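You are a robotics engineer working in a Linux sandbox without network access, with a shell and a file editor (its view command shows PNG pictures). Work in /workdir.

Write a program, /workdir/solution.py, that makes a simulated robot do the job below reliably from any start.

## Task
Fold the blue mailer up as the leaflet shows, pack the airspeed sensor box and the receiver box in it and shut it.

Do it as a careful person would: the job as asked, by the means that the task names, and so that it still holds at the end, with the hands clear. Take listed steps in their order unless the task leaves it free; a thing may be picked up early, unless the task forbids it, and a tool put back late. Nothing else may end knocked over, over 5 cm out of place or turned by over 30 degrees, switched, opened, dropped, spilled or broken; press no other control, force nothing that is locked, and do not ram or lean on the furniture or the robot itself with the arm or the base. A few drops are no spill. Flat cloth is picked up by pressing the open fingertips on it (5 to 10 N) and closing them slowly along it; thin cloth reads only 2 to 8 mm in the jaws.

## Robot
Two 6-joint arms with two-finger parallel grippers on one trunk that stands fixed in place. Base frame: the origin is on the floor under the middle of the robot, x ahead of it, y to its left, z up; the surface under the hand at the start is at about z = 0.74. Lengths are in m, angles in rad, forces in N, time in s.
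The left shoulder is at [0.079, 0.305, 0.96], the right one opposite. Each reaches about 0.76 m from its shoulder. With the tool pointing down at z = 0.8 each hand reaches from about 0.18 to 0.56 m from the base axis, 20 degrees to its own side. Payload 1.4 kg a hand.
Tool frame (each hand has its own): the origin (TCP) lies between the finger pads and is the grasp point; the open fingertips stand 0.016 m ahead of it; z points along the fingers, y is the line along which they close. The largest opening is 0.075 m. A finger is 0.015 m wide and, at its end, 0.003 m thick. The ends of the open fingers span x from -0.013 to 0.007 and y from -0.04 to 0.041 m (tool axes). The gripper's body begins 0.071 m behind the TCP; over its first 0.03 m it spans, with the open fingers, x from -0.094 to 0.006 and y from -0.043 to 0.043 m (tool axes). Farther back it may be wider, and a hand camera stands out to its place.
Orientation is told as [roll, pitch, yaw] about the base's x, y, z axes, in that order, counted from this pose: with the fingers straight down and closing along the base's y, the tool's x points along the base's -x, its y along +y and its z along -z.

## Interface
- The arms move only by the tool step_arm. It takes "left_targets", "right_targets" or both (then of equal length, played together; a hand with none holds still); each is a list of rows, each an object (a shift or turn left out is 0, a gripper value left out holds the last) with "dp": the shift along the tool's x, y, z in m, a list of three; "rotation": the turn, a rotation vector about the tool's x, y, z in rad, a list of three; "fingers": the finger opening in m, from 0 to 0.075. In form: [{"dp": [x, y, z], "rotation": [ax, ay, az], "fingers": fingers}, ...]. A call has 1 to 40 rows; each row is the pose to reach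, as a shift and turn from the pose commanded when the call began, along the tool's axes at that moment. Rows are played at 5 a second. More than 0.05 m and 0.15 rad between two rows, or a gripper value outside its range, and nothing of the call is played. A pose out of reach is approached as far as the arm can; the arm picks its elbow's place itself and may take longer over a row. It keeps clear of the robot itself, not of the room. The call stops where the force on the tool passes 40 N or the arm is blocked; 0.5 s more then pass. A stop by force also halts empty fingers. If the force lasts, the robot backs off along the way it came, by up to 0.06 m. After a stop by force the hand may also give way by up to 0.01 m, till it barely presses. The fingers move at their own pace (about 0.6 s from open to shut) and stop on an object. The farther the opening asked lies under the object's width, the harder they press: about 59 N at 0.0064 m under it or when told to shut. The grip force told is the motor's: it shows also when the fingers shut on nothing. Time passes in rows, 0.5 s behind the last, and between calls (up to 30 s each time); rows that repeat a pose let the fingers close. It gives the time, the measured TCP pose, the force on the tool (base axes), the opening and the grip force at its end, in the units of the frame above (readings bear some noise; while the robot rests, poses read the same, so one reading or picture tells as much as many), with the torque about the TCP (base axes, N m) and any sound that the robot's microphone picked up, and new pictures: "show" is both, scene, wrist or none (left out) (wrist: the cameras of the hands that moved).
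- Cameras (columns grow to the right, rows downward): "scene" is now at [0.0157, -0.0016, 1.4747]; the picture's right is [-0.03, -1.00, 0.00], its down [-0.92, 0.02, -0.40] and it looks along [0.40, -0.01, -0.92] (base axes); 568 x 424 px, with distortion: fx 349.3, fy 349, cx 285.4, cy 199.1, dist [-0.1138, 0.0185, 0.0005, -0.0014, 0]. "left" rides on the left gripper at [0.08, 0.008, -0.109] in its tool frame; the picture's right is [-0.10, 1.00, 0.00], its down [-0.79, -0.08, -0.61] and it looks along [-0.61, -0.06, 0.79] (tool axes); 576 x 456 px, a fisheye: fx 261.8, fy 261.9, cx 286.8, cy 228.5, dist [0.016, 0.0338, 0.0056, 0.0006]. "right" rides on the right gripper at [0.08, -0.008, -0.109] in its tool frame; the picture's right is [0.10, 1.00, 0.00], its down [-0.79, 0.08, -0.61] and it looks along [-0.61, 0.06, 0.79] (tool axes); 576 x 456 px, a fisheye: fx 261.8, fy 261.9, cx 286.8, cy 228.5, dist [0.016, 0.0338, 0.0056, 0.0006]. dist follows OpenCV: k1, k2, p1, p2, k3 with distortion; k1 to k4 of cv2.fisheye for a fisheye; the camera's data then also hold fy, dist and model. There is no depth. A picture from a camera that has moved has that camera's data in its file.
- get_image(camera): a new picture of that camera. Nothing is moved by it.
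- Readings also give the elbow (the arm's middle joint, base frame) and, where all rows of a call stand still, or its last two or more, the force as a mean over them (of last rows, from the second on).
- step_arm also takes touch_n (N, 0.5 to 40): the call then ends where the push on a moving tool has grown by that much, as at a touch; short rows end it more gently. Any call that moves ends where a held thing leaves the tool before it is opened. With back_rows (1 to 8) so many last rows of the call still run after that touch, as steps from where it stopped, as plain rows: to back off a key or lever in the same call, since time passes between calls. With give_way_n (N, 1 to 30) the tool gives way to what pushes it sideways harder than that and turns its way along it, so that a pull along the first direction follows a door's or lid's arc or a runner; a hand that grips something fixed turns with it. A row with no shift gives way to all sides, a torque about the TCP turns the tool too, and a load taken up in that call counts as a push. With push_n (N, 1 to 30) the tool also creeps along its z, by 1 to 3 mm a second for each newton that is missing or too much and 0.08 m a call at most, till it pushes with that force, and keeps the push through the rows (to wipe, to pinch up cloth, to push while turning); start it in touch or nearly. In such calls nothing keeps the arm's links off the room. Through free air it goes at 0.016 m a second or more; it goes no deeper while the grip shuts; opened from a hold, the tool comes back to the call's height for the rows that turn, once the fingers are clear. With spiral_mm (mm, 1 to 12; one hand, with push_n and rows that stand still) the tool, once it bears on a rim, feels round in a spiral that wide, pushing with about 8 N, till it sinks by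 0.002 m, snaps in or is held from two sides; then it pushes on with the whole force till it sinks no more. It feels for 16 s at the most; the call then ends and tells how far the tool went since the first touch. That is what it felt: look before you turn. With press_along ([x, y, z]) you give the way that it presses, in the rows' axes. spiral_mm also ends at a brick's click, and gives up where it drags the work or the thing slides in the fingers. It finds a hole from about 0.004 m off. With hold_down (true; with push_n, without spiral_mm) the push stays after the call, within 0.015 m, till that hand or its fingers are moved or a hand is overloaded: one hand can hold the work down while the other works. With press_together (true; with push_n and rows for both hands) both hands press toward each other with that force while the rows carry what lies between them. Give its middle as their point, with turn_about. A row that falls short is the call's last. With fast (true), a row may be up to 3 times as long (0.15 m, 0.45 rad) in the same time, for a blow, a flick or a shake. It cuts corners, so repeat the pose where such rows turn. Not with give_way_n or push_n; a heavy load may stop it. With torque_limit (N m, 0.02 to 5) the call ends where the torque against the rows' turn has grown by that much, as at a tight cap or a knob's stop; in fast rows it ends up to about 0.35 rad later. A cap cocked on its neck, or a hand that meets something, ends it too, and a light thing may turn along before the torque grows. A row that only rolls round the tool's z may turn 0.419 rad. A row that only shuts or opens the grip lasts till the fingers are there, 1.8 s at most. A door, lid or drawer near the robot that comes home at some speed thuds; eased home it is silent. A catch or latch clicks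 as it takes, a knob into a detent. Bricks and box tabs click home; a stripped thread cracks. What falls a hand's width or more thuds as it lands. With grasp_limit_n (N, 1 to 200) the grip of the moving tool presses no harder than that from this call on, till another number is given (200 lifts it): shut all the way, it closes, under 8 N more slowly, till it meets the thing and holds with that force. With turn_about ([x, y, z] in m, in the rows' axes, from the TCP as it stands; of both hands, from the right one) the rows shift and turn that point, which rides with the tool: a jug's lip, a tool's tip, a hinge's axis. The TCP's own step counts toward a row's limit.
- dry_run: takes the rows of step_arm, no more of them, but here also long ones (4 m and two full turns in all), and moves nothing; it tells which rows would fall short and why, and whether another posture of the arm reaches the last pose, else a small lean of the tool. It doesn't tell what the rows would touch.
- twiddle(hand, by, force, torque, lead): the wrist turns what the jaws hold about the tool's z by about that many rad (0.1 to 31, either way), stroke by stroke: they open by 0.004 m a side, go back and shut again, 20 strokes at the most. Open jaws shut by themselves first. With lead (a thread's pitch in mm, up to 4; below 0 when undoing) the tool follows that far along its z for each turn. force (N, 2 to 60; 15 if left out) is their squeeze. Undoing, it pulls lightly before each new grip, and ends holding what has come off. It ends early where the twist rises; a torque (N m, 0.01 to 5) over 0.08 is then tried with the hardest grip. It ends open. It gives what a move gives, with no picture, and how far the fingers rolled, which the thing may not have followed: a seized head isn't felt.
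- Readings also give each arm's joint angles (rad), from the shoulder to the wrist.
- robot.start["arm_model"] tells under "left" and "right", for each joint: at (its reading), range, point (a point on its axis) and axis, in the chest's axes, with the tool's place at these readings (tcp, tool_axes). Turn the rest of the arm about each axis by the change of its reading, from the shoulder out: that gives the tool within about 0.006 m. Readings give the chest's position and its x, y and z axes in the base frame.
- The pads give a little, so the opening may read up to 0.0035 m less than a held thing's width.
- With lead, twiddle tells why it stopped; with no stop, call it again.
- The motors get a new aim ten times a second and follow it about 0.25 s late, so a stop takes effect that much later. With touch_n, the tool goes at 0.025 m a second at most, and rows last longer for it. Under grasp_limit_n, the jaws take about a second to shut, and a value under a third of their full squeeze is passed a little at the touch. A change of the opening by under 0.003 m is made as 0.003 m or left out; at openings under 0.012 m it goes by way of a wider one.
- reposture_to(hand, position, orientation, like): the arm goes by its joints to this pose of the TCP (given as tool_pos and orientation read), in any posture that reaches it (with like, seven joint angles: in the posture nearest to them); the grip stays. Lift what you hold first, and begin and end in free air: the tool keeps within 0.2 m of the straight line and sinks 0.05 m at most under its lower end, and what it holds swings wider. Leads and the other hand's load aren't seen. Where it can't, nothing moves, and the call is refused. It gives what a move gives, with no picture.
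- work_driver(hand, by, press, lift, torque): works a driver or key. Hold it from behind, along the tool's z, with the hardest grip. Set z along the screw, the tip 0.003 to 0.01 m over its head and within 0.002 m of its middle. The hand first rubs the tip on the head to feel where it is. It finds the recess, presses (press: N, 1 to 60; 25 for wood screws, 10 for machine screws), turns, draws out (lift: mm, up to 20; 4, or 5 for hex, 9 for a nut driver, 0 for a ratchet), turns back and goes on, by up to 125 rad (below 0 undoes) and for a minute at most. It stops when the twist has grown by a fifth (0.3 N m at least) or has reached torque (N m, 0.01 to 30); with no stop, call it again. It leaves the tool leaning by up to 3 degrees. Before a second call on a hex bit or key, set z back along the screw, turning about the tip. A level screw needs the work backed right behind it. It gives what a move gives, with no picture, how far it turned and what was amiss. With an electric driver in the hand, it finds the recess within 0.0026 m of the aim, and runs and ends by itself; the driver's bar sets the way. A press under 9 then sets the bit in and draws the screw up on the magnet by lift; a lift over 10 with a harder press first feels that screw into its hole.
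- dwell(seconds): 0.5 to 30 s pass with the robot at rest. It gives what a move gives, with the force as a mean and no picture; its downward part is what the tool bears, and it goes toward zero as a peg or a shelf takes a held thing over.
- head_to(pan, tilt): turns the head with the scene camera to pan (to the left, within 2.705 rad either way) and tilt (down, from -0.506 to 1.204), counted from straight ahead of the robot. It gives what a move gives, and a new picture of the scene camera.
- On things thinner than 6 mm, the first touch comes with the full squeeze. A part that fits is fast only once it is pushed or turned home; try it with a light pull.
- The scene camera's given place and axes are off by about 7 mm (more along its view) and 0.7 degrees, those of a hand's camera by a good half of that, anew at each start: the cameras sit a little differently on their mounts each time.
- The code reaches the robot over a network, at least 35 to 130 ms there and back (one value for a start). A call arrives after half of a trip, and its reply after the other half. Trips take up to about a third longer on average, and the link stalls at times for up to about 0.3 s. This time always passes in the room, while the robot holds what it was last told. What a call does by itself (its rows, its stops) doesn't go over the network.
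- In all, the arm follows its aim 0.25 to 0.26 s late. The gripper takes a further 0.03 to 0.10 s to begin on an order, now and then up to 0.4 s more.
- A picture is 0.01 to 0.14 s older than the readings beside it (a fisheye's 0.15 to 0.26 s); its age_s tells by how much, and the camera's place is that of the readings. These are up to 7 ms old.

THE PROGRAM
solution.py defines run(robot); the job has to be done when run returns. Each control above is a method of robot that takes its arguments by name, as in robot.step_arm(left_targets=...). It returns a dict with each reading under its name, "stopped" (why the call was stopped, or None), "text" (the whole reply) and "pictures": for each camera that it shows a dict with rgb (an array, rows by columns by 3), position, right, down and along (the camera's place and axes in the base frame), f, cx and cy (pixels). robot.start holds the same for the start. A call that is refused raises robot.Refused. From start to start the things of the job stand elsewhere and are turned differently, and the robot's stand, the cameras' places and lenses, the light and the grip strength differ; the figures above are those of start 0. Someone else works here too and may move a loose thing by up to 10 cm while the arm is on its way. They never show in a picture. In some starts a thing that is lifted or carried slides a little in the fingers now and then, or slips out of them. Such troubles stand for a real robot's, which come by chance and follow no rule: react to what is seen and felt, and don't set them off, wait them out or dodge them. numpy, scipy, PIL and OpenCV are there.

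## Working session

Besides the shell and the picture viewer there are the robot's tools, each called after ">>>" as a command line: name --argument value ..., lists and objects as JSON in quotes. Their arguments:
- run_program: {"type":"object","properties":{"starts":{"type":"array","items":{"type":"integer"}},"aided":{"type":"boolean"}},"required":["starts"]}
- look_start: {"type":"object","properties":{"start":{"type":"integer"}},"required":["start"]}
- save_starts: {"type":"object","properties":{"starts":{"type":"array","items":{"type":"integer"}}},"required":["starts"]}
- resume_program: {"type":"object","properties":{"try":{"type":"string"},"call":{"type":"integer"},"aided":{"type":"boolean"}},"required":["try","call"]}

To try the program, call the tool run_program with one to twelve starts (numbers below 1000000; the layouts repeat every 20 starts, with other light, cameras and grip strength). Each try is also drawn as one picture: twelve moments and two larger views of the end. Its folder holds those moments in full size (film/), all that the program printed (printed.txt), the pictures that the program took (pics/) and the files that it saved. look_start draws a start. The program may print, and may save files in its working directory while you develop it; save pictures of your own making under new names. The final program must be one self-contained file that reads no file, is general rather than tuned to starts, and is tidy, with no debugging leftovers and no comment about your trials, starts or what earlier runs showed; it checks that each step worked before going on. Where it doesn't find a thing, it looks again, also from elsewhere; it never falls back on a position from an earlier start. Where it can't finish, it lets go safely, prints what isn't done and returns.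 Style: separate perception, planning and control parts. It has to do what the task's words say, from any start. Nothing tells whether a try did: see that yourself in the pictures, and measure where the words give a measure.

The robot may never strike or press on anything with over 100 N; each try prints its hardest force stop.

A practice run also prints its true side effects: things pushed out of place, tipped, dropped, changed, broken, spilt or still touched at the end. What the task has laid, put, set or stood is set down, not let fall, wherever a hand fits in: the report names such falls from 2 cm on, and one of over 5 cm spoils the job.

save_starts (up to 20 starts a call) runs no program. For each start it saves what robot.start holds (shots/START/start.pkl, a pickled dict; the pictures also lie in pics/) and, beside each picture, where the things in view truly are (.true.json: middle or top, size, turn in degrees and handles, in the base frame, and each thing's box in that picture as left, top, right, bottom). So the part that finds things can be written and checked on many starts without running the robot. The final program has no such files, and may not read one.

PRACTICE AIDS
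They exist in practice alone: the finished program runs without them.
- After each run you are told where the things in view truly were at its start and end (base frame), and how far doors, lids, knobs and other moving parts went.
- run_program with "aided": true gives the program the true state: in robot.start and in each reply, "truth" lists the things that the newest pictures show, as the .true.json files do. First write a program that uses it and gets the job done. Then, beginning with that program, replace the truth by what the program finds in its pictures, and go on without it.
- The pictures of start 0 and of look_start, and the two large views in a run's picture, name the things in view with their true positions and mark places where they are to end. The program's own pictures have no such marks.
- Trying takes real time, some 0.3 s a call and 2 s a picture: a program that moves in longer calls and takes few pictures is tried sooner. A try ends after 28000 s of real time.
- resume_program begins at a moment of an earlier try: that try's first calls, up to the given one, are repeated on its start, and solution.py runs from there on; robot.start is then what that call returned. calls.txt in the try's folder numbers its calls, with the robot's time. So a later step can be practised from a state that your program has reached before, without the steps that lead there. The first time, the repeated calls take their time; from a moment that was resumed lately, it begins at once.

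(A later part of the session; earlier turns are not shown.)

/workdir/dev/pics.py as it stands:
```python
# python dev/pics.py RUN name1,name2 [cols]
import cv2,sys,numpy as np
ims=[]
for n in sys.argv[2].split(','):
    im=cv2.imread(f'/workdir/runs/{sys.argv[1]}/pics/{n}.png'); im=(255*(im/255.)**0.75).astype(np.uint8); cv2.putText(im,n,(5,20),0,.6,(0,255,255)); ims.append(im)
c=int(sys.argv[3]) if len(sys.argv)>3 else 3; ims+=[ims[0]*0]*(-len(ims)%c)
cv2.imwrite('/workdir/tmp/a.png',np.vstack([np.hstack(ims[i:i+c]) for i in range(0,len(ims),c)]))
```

View /workdir/runs/121_start120/film.png

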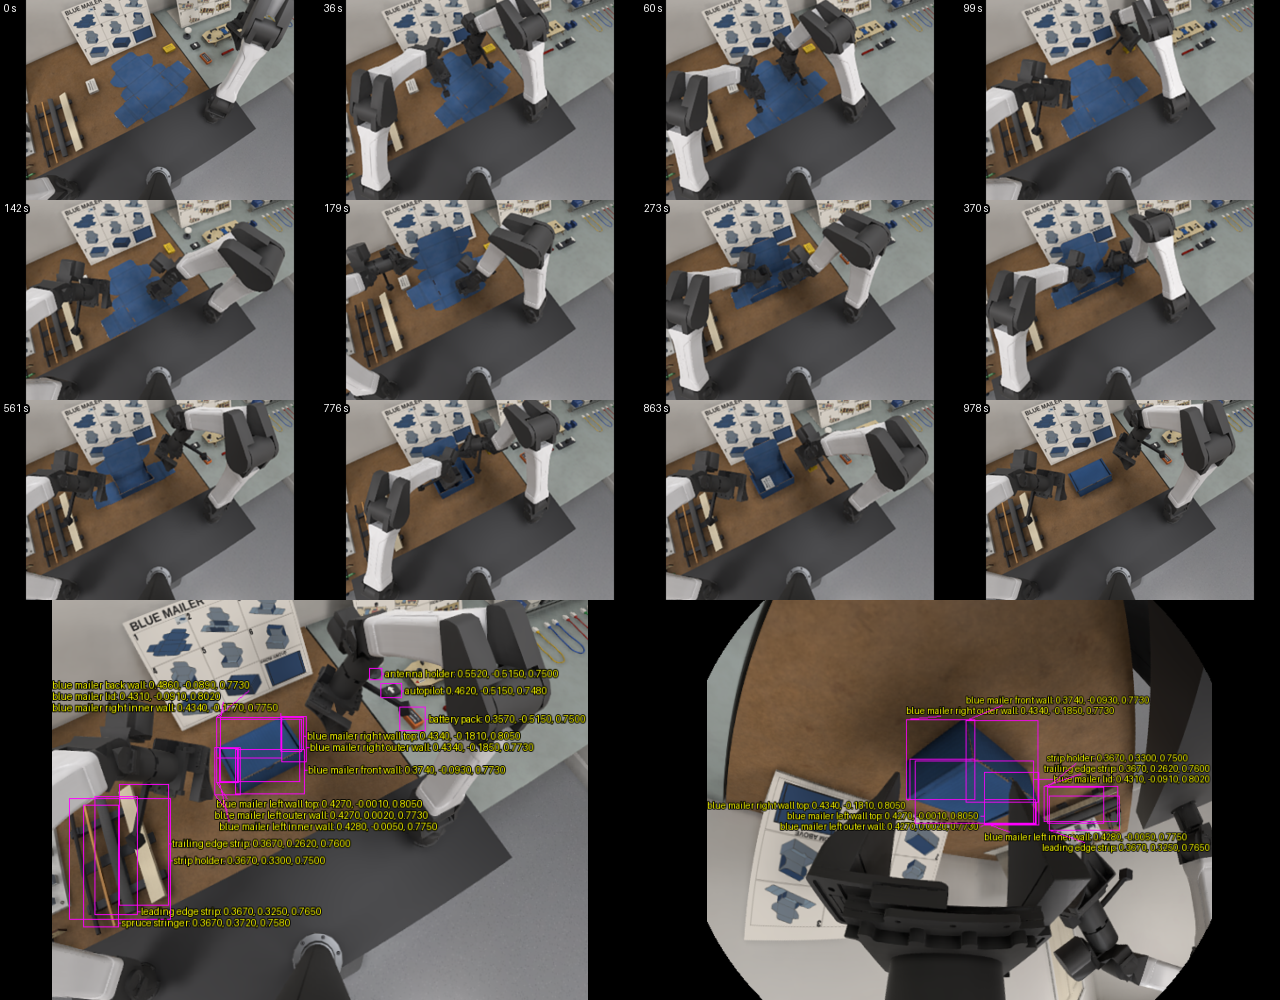

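```bash
cd /workdir; cat runs/121_start121/printed.txt | head -60; ls runs/121_start120/pics | grep png | tr '\n' ' '; echo; ls runs/121_start121/pics | grep png | tr '\n' ' '; echo; grep -n "def run" -A60 solution.py | tail -90
```

```text
set aside (airspeed sensor box): the airspeed sensor box is not between the fingers
000_left.png 000_right.png 000_scene.png 002_left.png 003_right.png 006_left.png 007_right.png 009_left.png 010_right.png 013_left.png 014_right.png 016_left.png 017_right.png 020_left.png 021_right.png 023_left.png 024_right.png 027_left.png 028_right.png 030_left.png 031_right.png 033_left.png 035_right.png 042_left.png 043_right.png 050_left.png 051_right.png 058_left.png 059_right.png 061_left.png 064_left.png 074_left.png 075_right.png 078_right.png 080_right.png 091_left.png 092_right.png 095_right.png 100_left.png 107_left.png 108_right.png 111_right.png 115_left.png 128_right.png 137_right.png 140_right.png 161_left.png 162_right.png 164_left.png 165_right.png 168_left.png 171_right.png 192_left.png 193_right.png 196_left.png 197_right.png 199_left.png 202_right.png 222_left.png 223_right.png 225_left.png 226_right.png 229_right.png 232_left.png 251_left.png 252_right.png 254_left.png 255_right.png 257_right.png 261_left.png 270_left.png 271_right.png 274_left.png 275_right.png 277_right.png 280_left.png 282_left.png 285_left.png 313_left.png 314_right.png 316_left.png 317_right.png 319_left.png 322_right.png 324_right.png 327_right.png 353_left.png 354_right.png 356_left.png 357_right.png 359_right.png 362_left.png 379_left.png 380_right.png 382_left.png 383_right.png 386_left.png 389_right.png 406_left.png 407_right.png 409_left.png 410_right.png 413_left.png 416_left.png 419_left.png 421_left.png 424_left.png 427_left.png 431_left.png 432_right.png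 434_left.png 435_right.png 438_right.png 440_right.png 444_right.png 446_right.png 449_right.png 452_right.png 456_left.png 457_right.png 459_left.png 460_right.png 471_left.png 472_right.png 474_left.png 475_right.png 478_right.png 486_left.png 487_right.png 489_left.png 490_right.png 493_left.png 503_left.png 504_right.png 506_left.png 507_right.png 
000_left.png 000_right.png 000_scene.png 002_left.png 003_right.png 006_left.png 007_right.png 009_left.png 010_right.png 013_left.png 014_right.png 016_left.png 017_right.png 020_left.png 021_right.png 023_left.png 024_right.png 027_left.png 028_right.png 030_left.png 031_right.png 033_left.png 034_right.png 041_left.png 042_right.png 048_left.png 049_right.png 052_left.png 060_left.png 061_right.png 064_left.png 065_right.png 067_left.png 068_right.png 070_left.png 071_right.png 074_left.png 075_right.png 077_left.png 078_right.png 081_left.png 083_left.png 094_left.png 095_right.png 097_right.png 100_right.png 110_left.png 111_right.png 113_right.png 118_left.png 126_left.png 127_right.png 129_right.png 134_left.png 146_right.png 156_right.png 158_right.png 179_left.png 180_right.png 182_left.png 183_right.png 185_left.png 189_right.png 210_left.png 211_right.png 214_left.png 215_right.png 217_left.png 220_right.png 240_left.png 241_right.png 243_left.png 244_right.png 247_right.png 250_left.png 269_left.png 270_right.png 272_left.png 273_right.png 275_right.png 279_left.png 288_left.png 289_right.png 291_left.png 292_right.png 295_right.png 298_left.png 300_left.png 303_left.png 338_left.png 339_right.png 341_left.png 342_right.png 344_left.png 347_right.png 349_right.png 353_right.png 378_left.png 379_right.png 381_left.png 382_right.png 384_right.png 387_left.png 404_left.png 405_right.png 407_left.png 408_right.png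 411_left.png 414_right.png 431_left.png 432_right.png 434_left.png 435_right.png 438_left.png 440_left.png 443_left.png 445_left.png 448_left.png 452_left.png 456_left.png 457_right.png 459_left.png 460_right.png 463_right.png 465_right.png 468_right.png 470_right.png 473_right.png 476_right.png 481_left.png 482_right.png 484_left.png 485_right.png 495_left.png 496_right.png 498_left.png 499_right.png 502_left.png 512_left.png 513_right.png 515_left.png 516_right.png 
2141:def run(robot):
2142-    job = Job(robot)
2143-    try:
2144-        while step := next(job.open_steps(), None):
2145-            job.attempt(*step)
2146-    except Exception as trouble:
2147-        job.give_up(trouble)
```

```bash
cd /workdir; for s in $(seq 120 131); do echo "== $s"; cat runs/121_start$s/printed.txt | cut -c1-200 | tail -8; done; tail -60 runs/121_start120/calls.txt | cut -c1-160
```

```text
== 120
== 121
set aside (airspeed sensor box): the airspeed sensor box is not between the fingers
== 122
== 123
== 124
== 125
== 126
== 127
== 128
== 129
== 130
== 131
396 866.7 s get_image
397 869.2 s step_arm
398 871.4 s step_arm
399 871.5 s get_image
400 872.8 s step_arm
401 874.7 s step_arm
402 874.9 s get_image
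403 876.1 s step_arm
404 879.2 s step_arm
405 882.3 s step_arm
406 882.4 s get_image
407 882.5 s get_image
408 885.5 s step_arm
409 885.6 s get_image
410 885.7 s get_image
411 889.8 s step_arm
412 891.6 s step_arm
413 895.6 s step_arm
414 906.2 s dwell
415 908.2 s step_arm
416 909.6 s step_arm
417 910.9 s step_arm
418 914.9 s step_arm
419 917.9 s step_arm
420 918.0 s get_image
421 918.1 s get_image
422 921.2 s step_arm
423 921.4 s get_image
424 921.5 s get_image
425 924.4 s step_arm
426 927.6 s step_arm
427 927.7 s get_image
428 929.5 s step_arm
429 931.3 s step_arm
430 932.9 s step_arm
431 934.3 s step_arm
432 935.5 s step_arm
433 938.3 s step_arm
434 941.4 s step_arm
435 941.5 s get_image
436 941.6 s get_image
437 944.7 s step_arm
438 944.8 s get_image
439 944.9 s get_image
440 947.9 s step_arm
441 949.5 s step_arm
442 949.6 s get_image
443 951.1 s step_arm
444 953.7 s step_arm
445 957.4 s step_arm
446 960.8 s step_arm
447 966.4 s step_arm
448 968.0 s step_arm
449 971.3 s step_arm
450 974.3 s step_arm
451 974.4 s get_image
452 974.5 s get_image
453 977.6 s step_arm
454 977.7 s get_image
455 977.8 s get_image
```

```bash
cd /workdir; cat > tmp/sheet.py <<'E'
import cv2,glob,os,numpy as np
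ims=[]
for s in range(120,132):
    fs=sorted(glob.glob(f'/workdir/runs/121_start{s}/pics/*_left.png'))
    rs=sorted(glob.glob(f'/workdir/runs/121_start{s}/pics/*_right.png'))
    f=fs[-7]
    im=cv2.imread(f); im=(255*(im/255.)**0.6).astype(np.uint8)
    im=im[20:400,60:520]
    cv2.putText(im,f'{s} '+os.path.basename(f),(5,20),0,.6,(0,255,255),2); ims.append(im)
cv2.imwrite('/workdir/tmp/a.png',np.vstack([np.hstack(ims[i:i+4]) for i in range(0,12,4)]))
ims=[]
for s in range(120,132):
    f=sorted(glob.glob(f'/workdir/runs/121_start{s}/film/*.png'))[-1]
    im=cv2.imread(f); im=(255*(im/255.)**0.75).astype(np.uint8)
    im=cv2.resize(im,(460,344))
    cv2.putText(im,f'{s} '+os.path.basename(f),(5,20),0,.6,(0,255,255),2); ims.append(im)
cv2.imwrite('/workdir/tmp/b.png',np.vstack([np.hstack(ims[i:i+4]) for i in range(0,12,4)]))
E
python tmp/sheet.py
```

```text
(no output)
```

View /workdir/tmp/a.png

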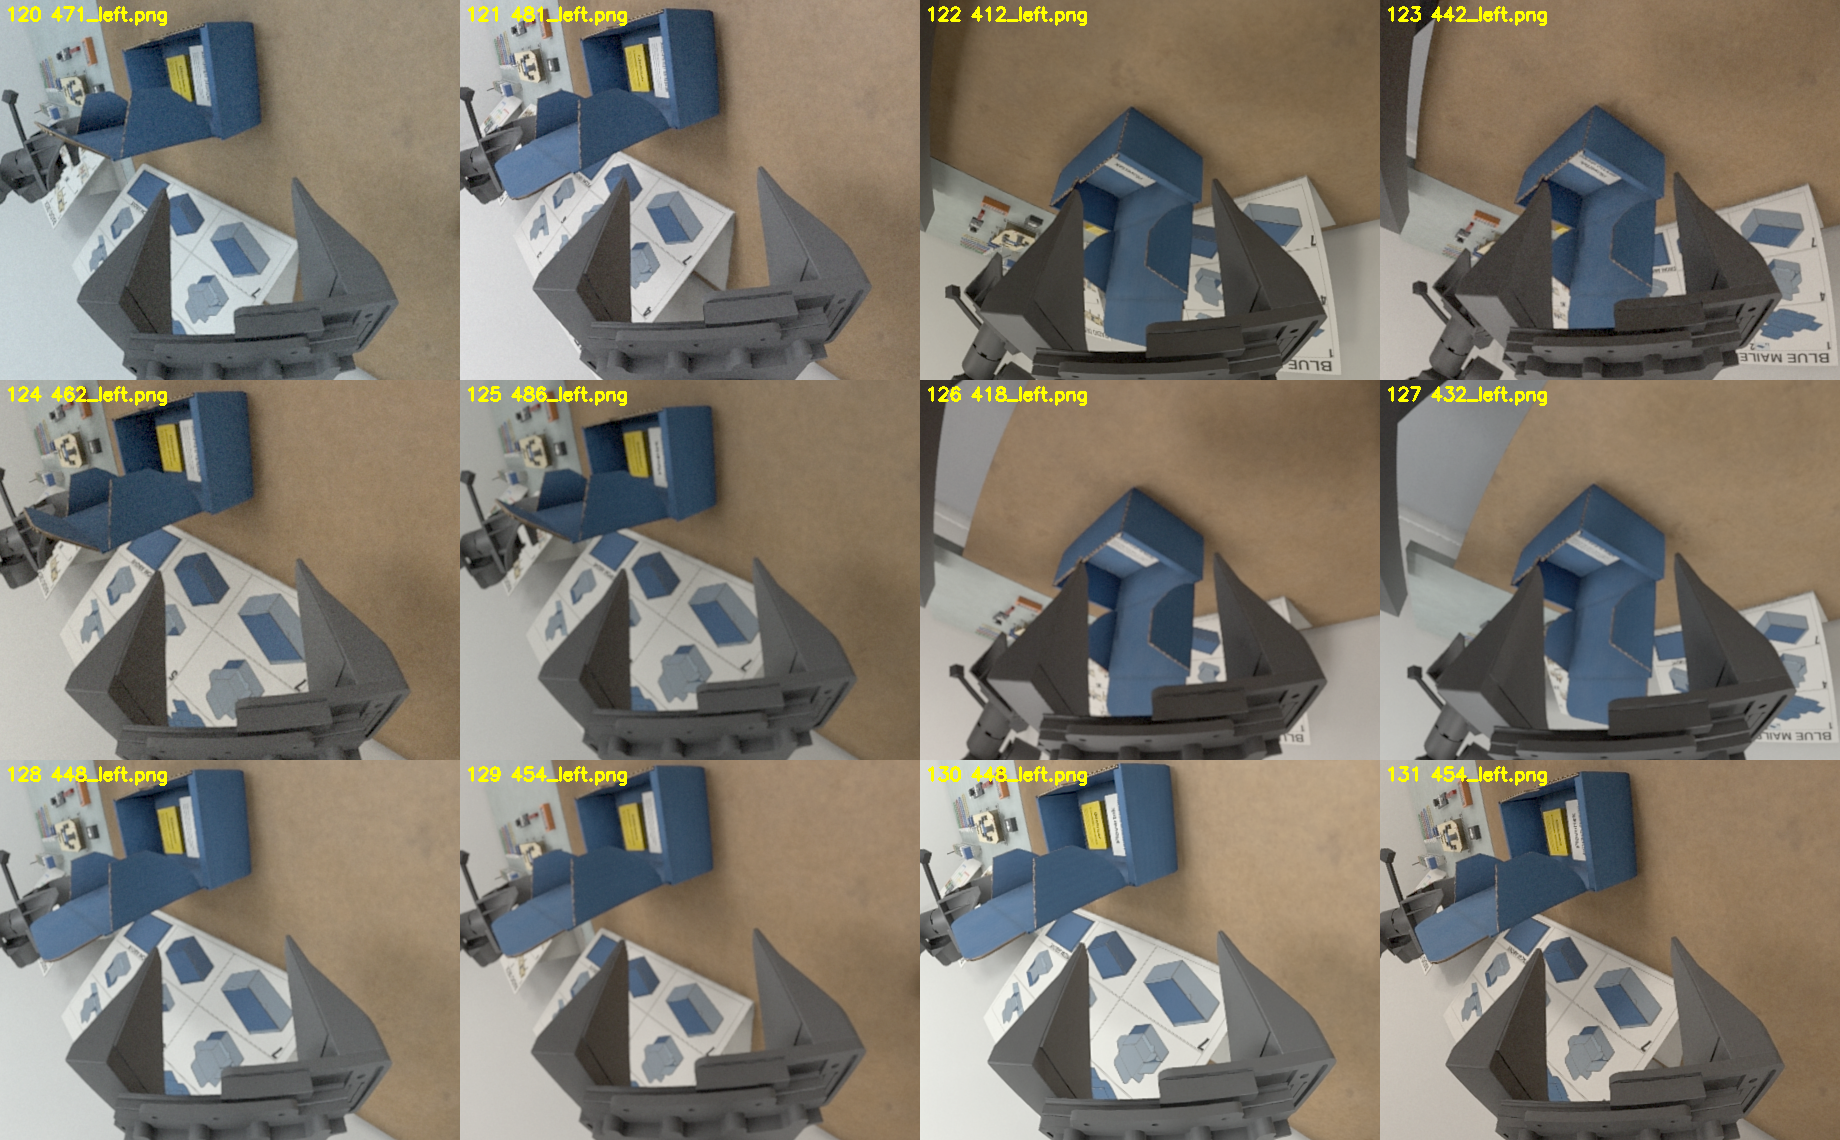

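View /workdir/tmp/b.png

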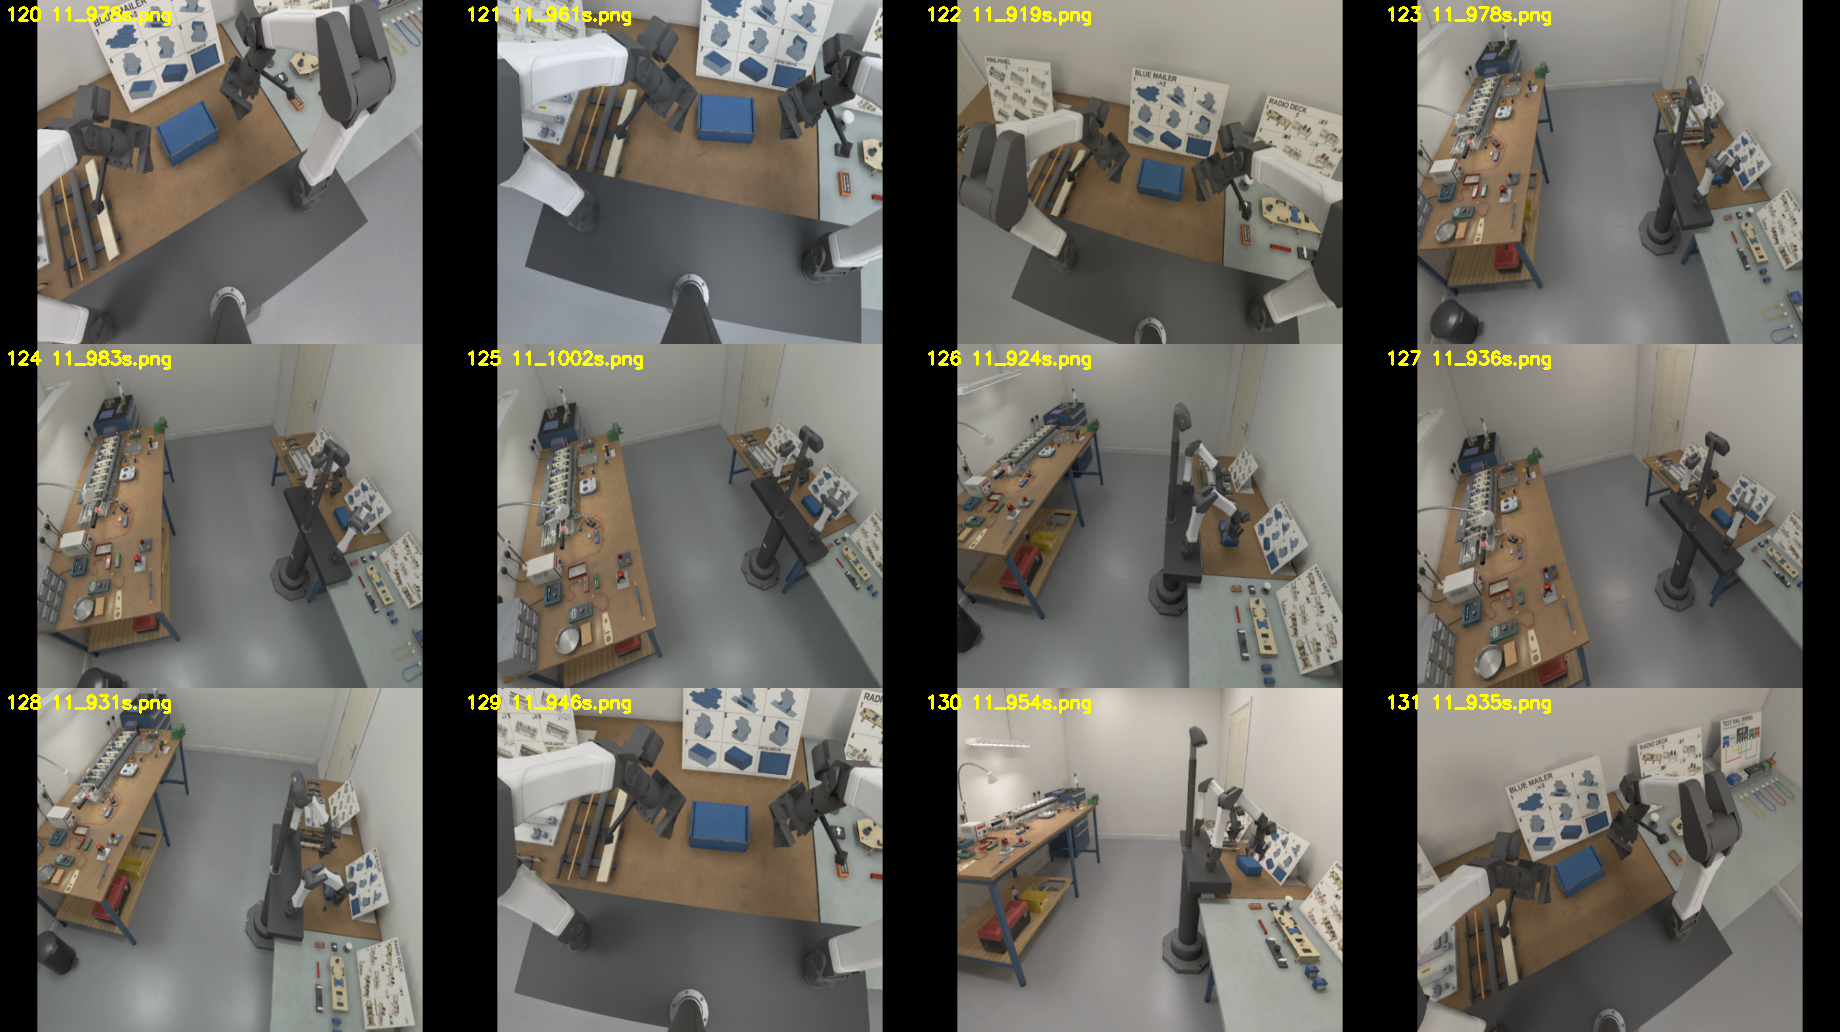

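```bash
cd /workdir; cat > tmp/sheet.py <<'E'
import cv2,glob,os,numpy as np
def load(f,s):
    im=cv2.imread(f); im=(255*(im/255.)**0.6).astype(np.uint8)
    im=im[20:340,60:520].copy()
    cv2.putText(im,f'{s} '+os.path.basename(f),(5,20),0,.6,(0,255,255),2); return im
ims=[]
for s in (122,123,126,127):
    fs=sorted(glob.glob(f'/workdir/runs/121_start{s}/pics/*_left.png'))
    ims+=[load(f,s) for f in fs[-6:-2]]
cv2.imwrite('/workdir/tmp/a.png',np.vstack([np.hstack(ims[i:i+4]) for i in range(0,16,4)]))
ims=[load(sorted(glob.glob(f'/workdir/runs/121_start{s}/pics/*_left.png'))[-1],s) for s in range(120,132)]
cv2.imwrite('/workdir/tmp/b.png',np.vstack([np.hstack(ims[i:i+4]) for i in range(0,12,4)]))
E
python tmp/sheet.py; grep -nE "open\(|pickle|truth|imwrite|imread|np\.load|np\.save" solution.py | head; sed -n 1,60p runs/121_start121/calls.txt | tail -25
```

```text
36 40.1 s get_image
37 42.5 s step_arm
38 44.9 s step_arm
39 48.2 s step_arm
40 51.0 s step_arm
41 51.0 s get_image
42 51.1 s get_image
43 53.7 s step_arm
44 53.7 s get_image
45 56.4 s step_arm
46 57.9 s step_arm
47 59.1 s step_arm
48 60.3 s step_arm
49 61.2 s step_arm
50 63.4 s step_arm
51 63.5 s get_image
52 63.6 s get_image
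53 67.2 s step_arm
54 67.3 s get_image
55 67.4 s get_image
56 69.8 s step_arm
57 69.8 s get_image
58 69.9 s get_image
59 71.9 s step_arm
60 72.0 s get_image
```

View /workdir/tmp/a.png

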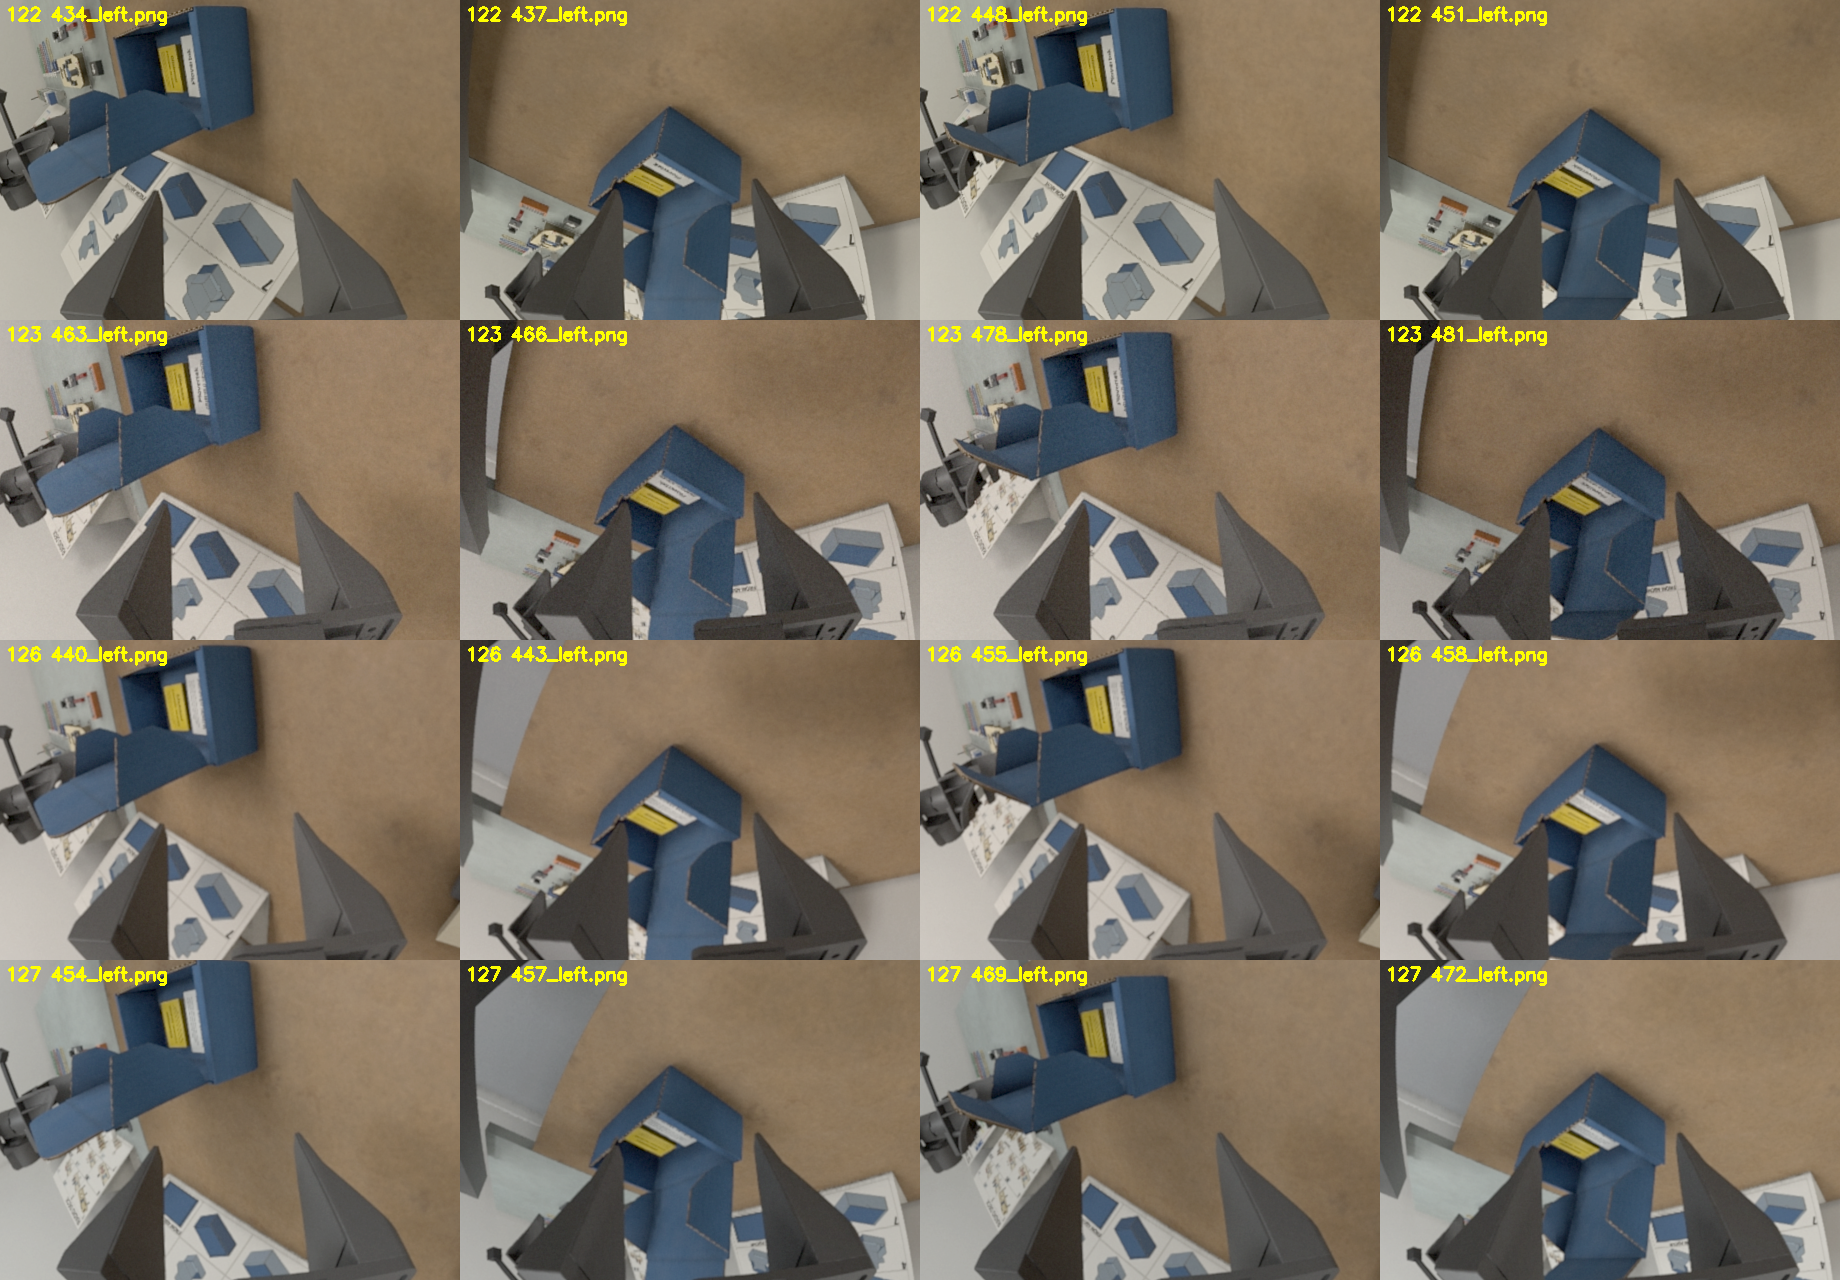

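View /workdir/tmp/b.png

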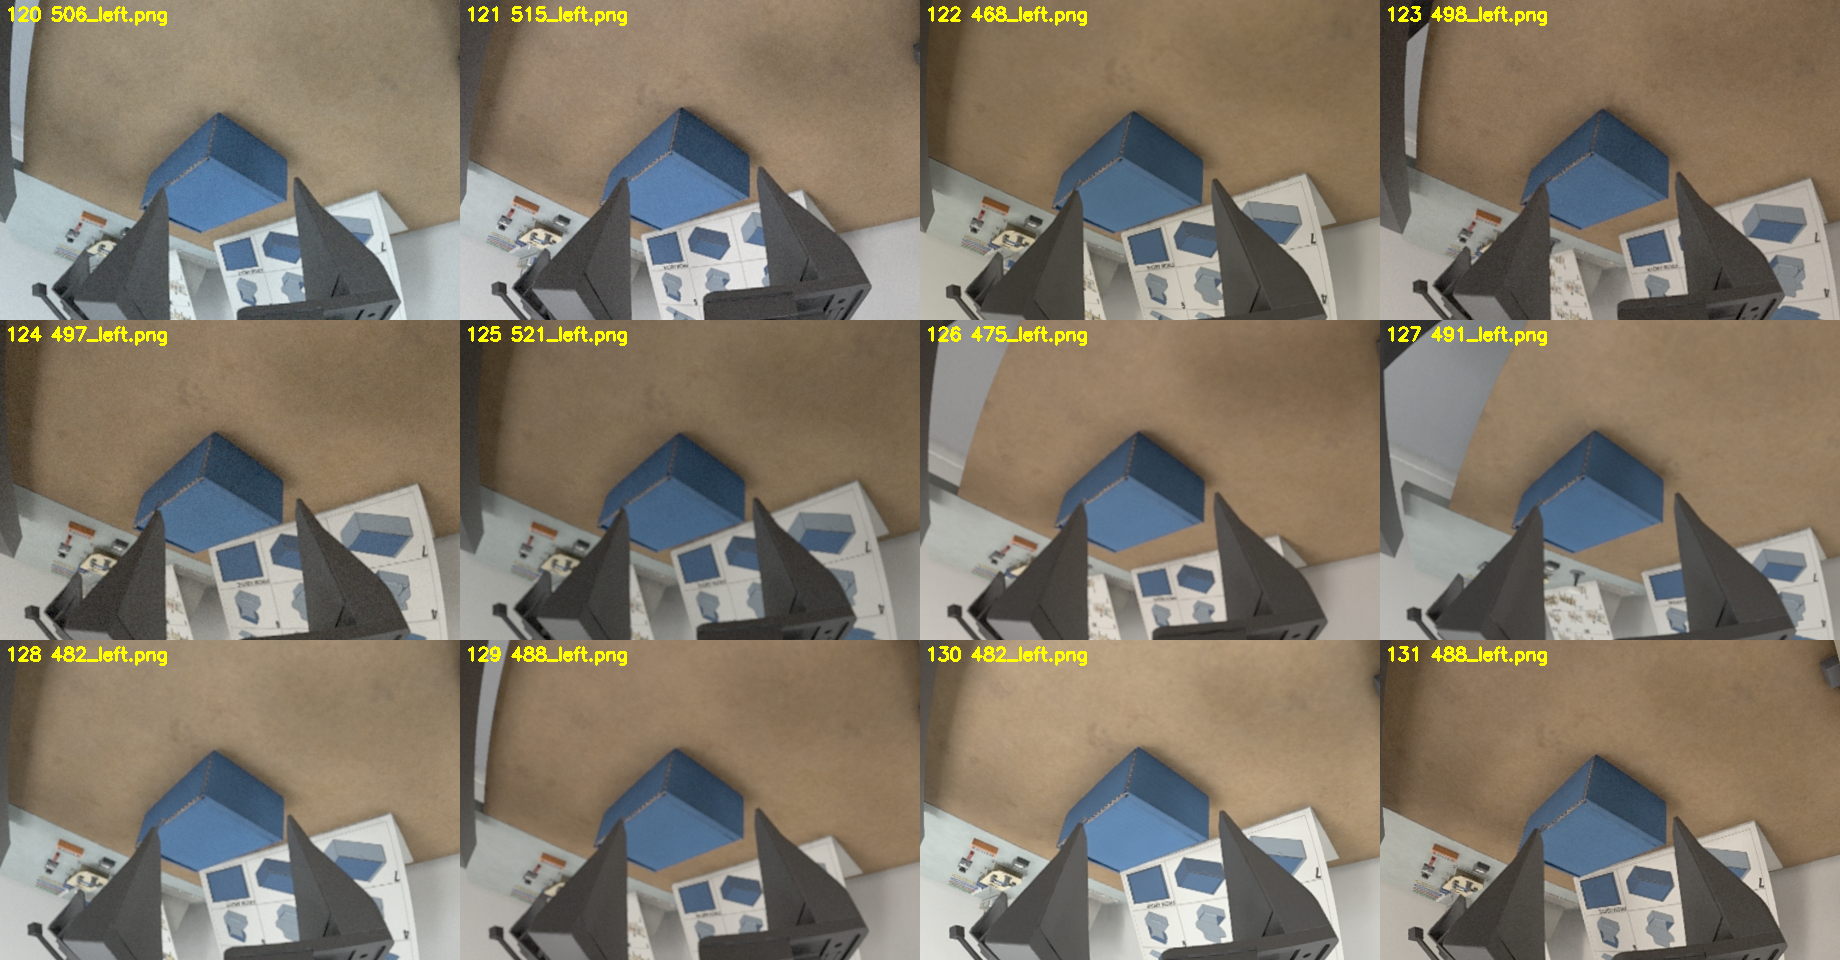

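```bash
cd /workdir; python dev/pics.py 121_start121 041_left,048_left,052_left,060_left,081_left,083_left 3; cmp solution.py runs/121_start121/solution.py && echo "solution.py is the tried file"
```

```text
solution.py is the tried file
```

View /workdir/tmp/a.png

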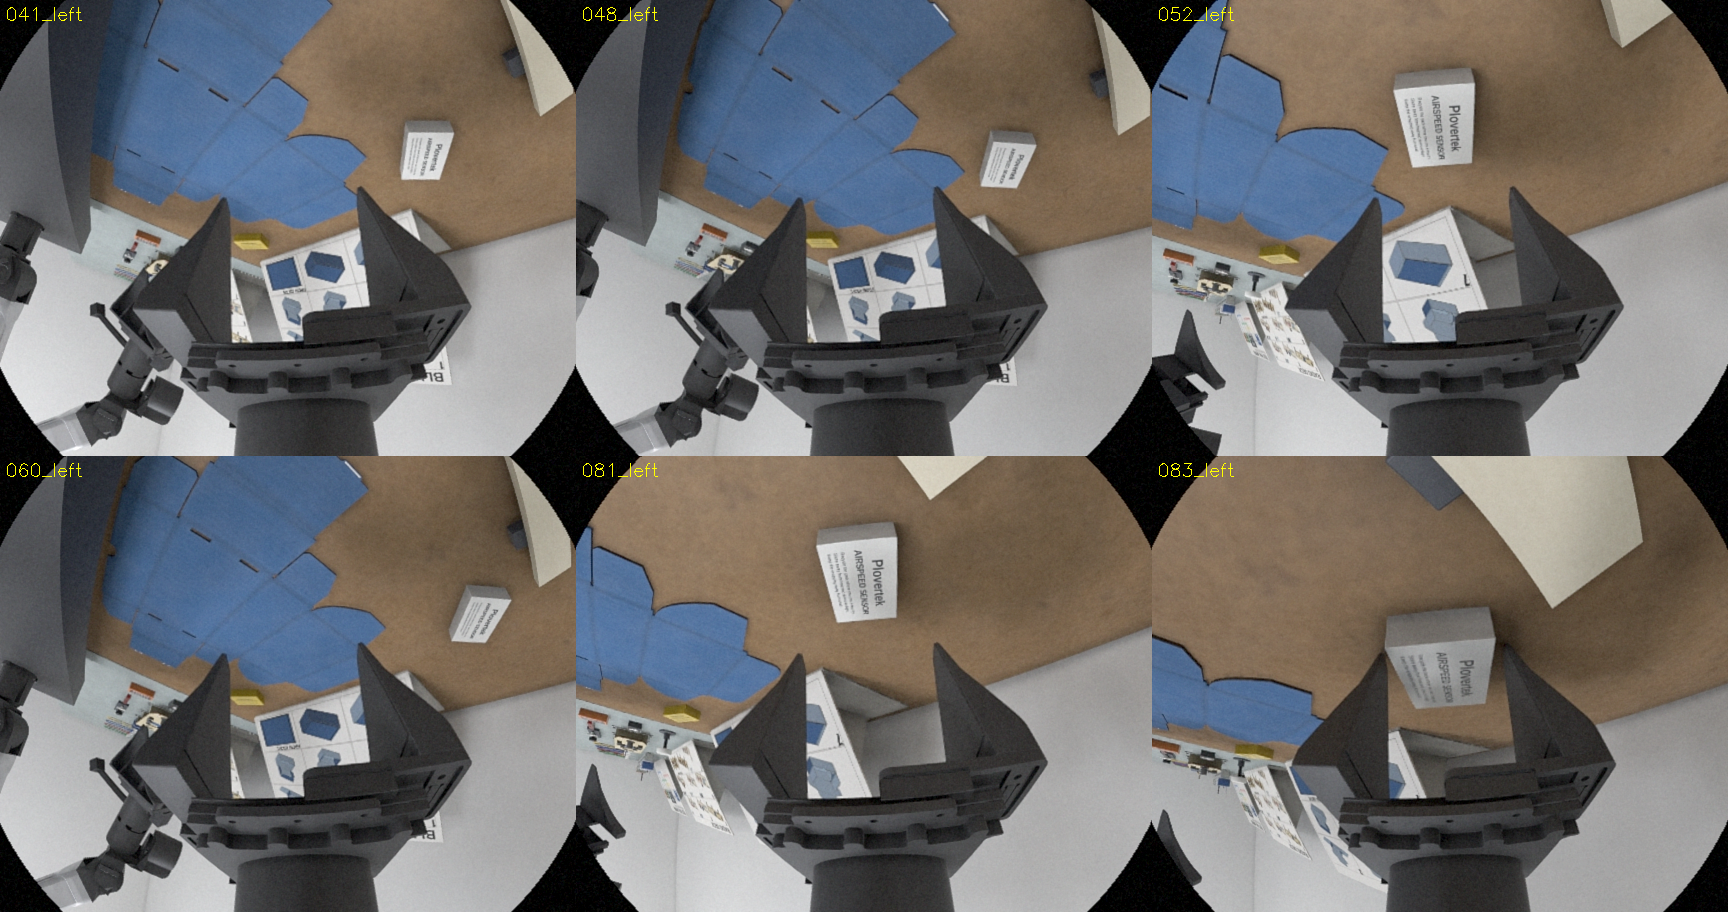

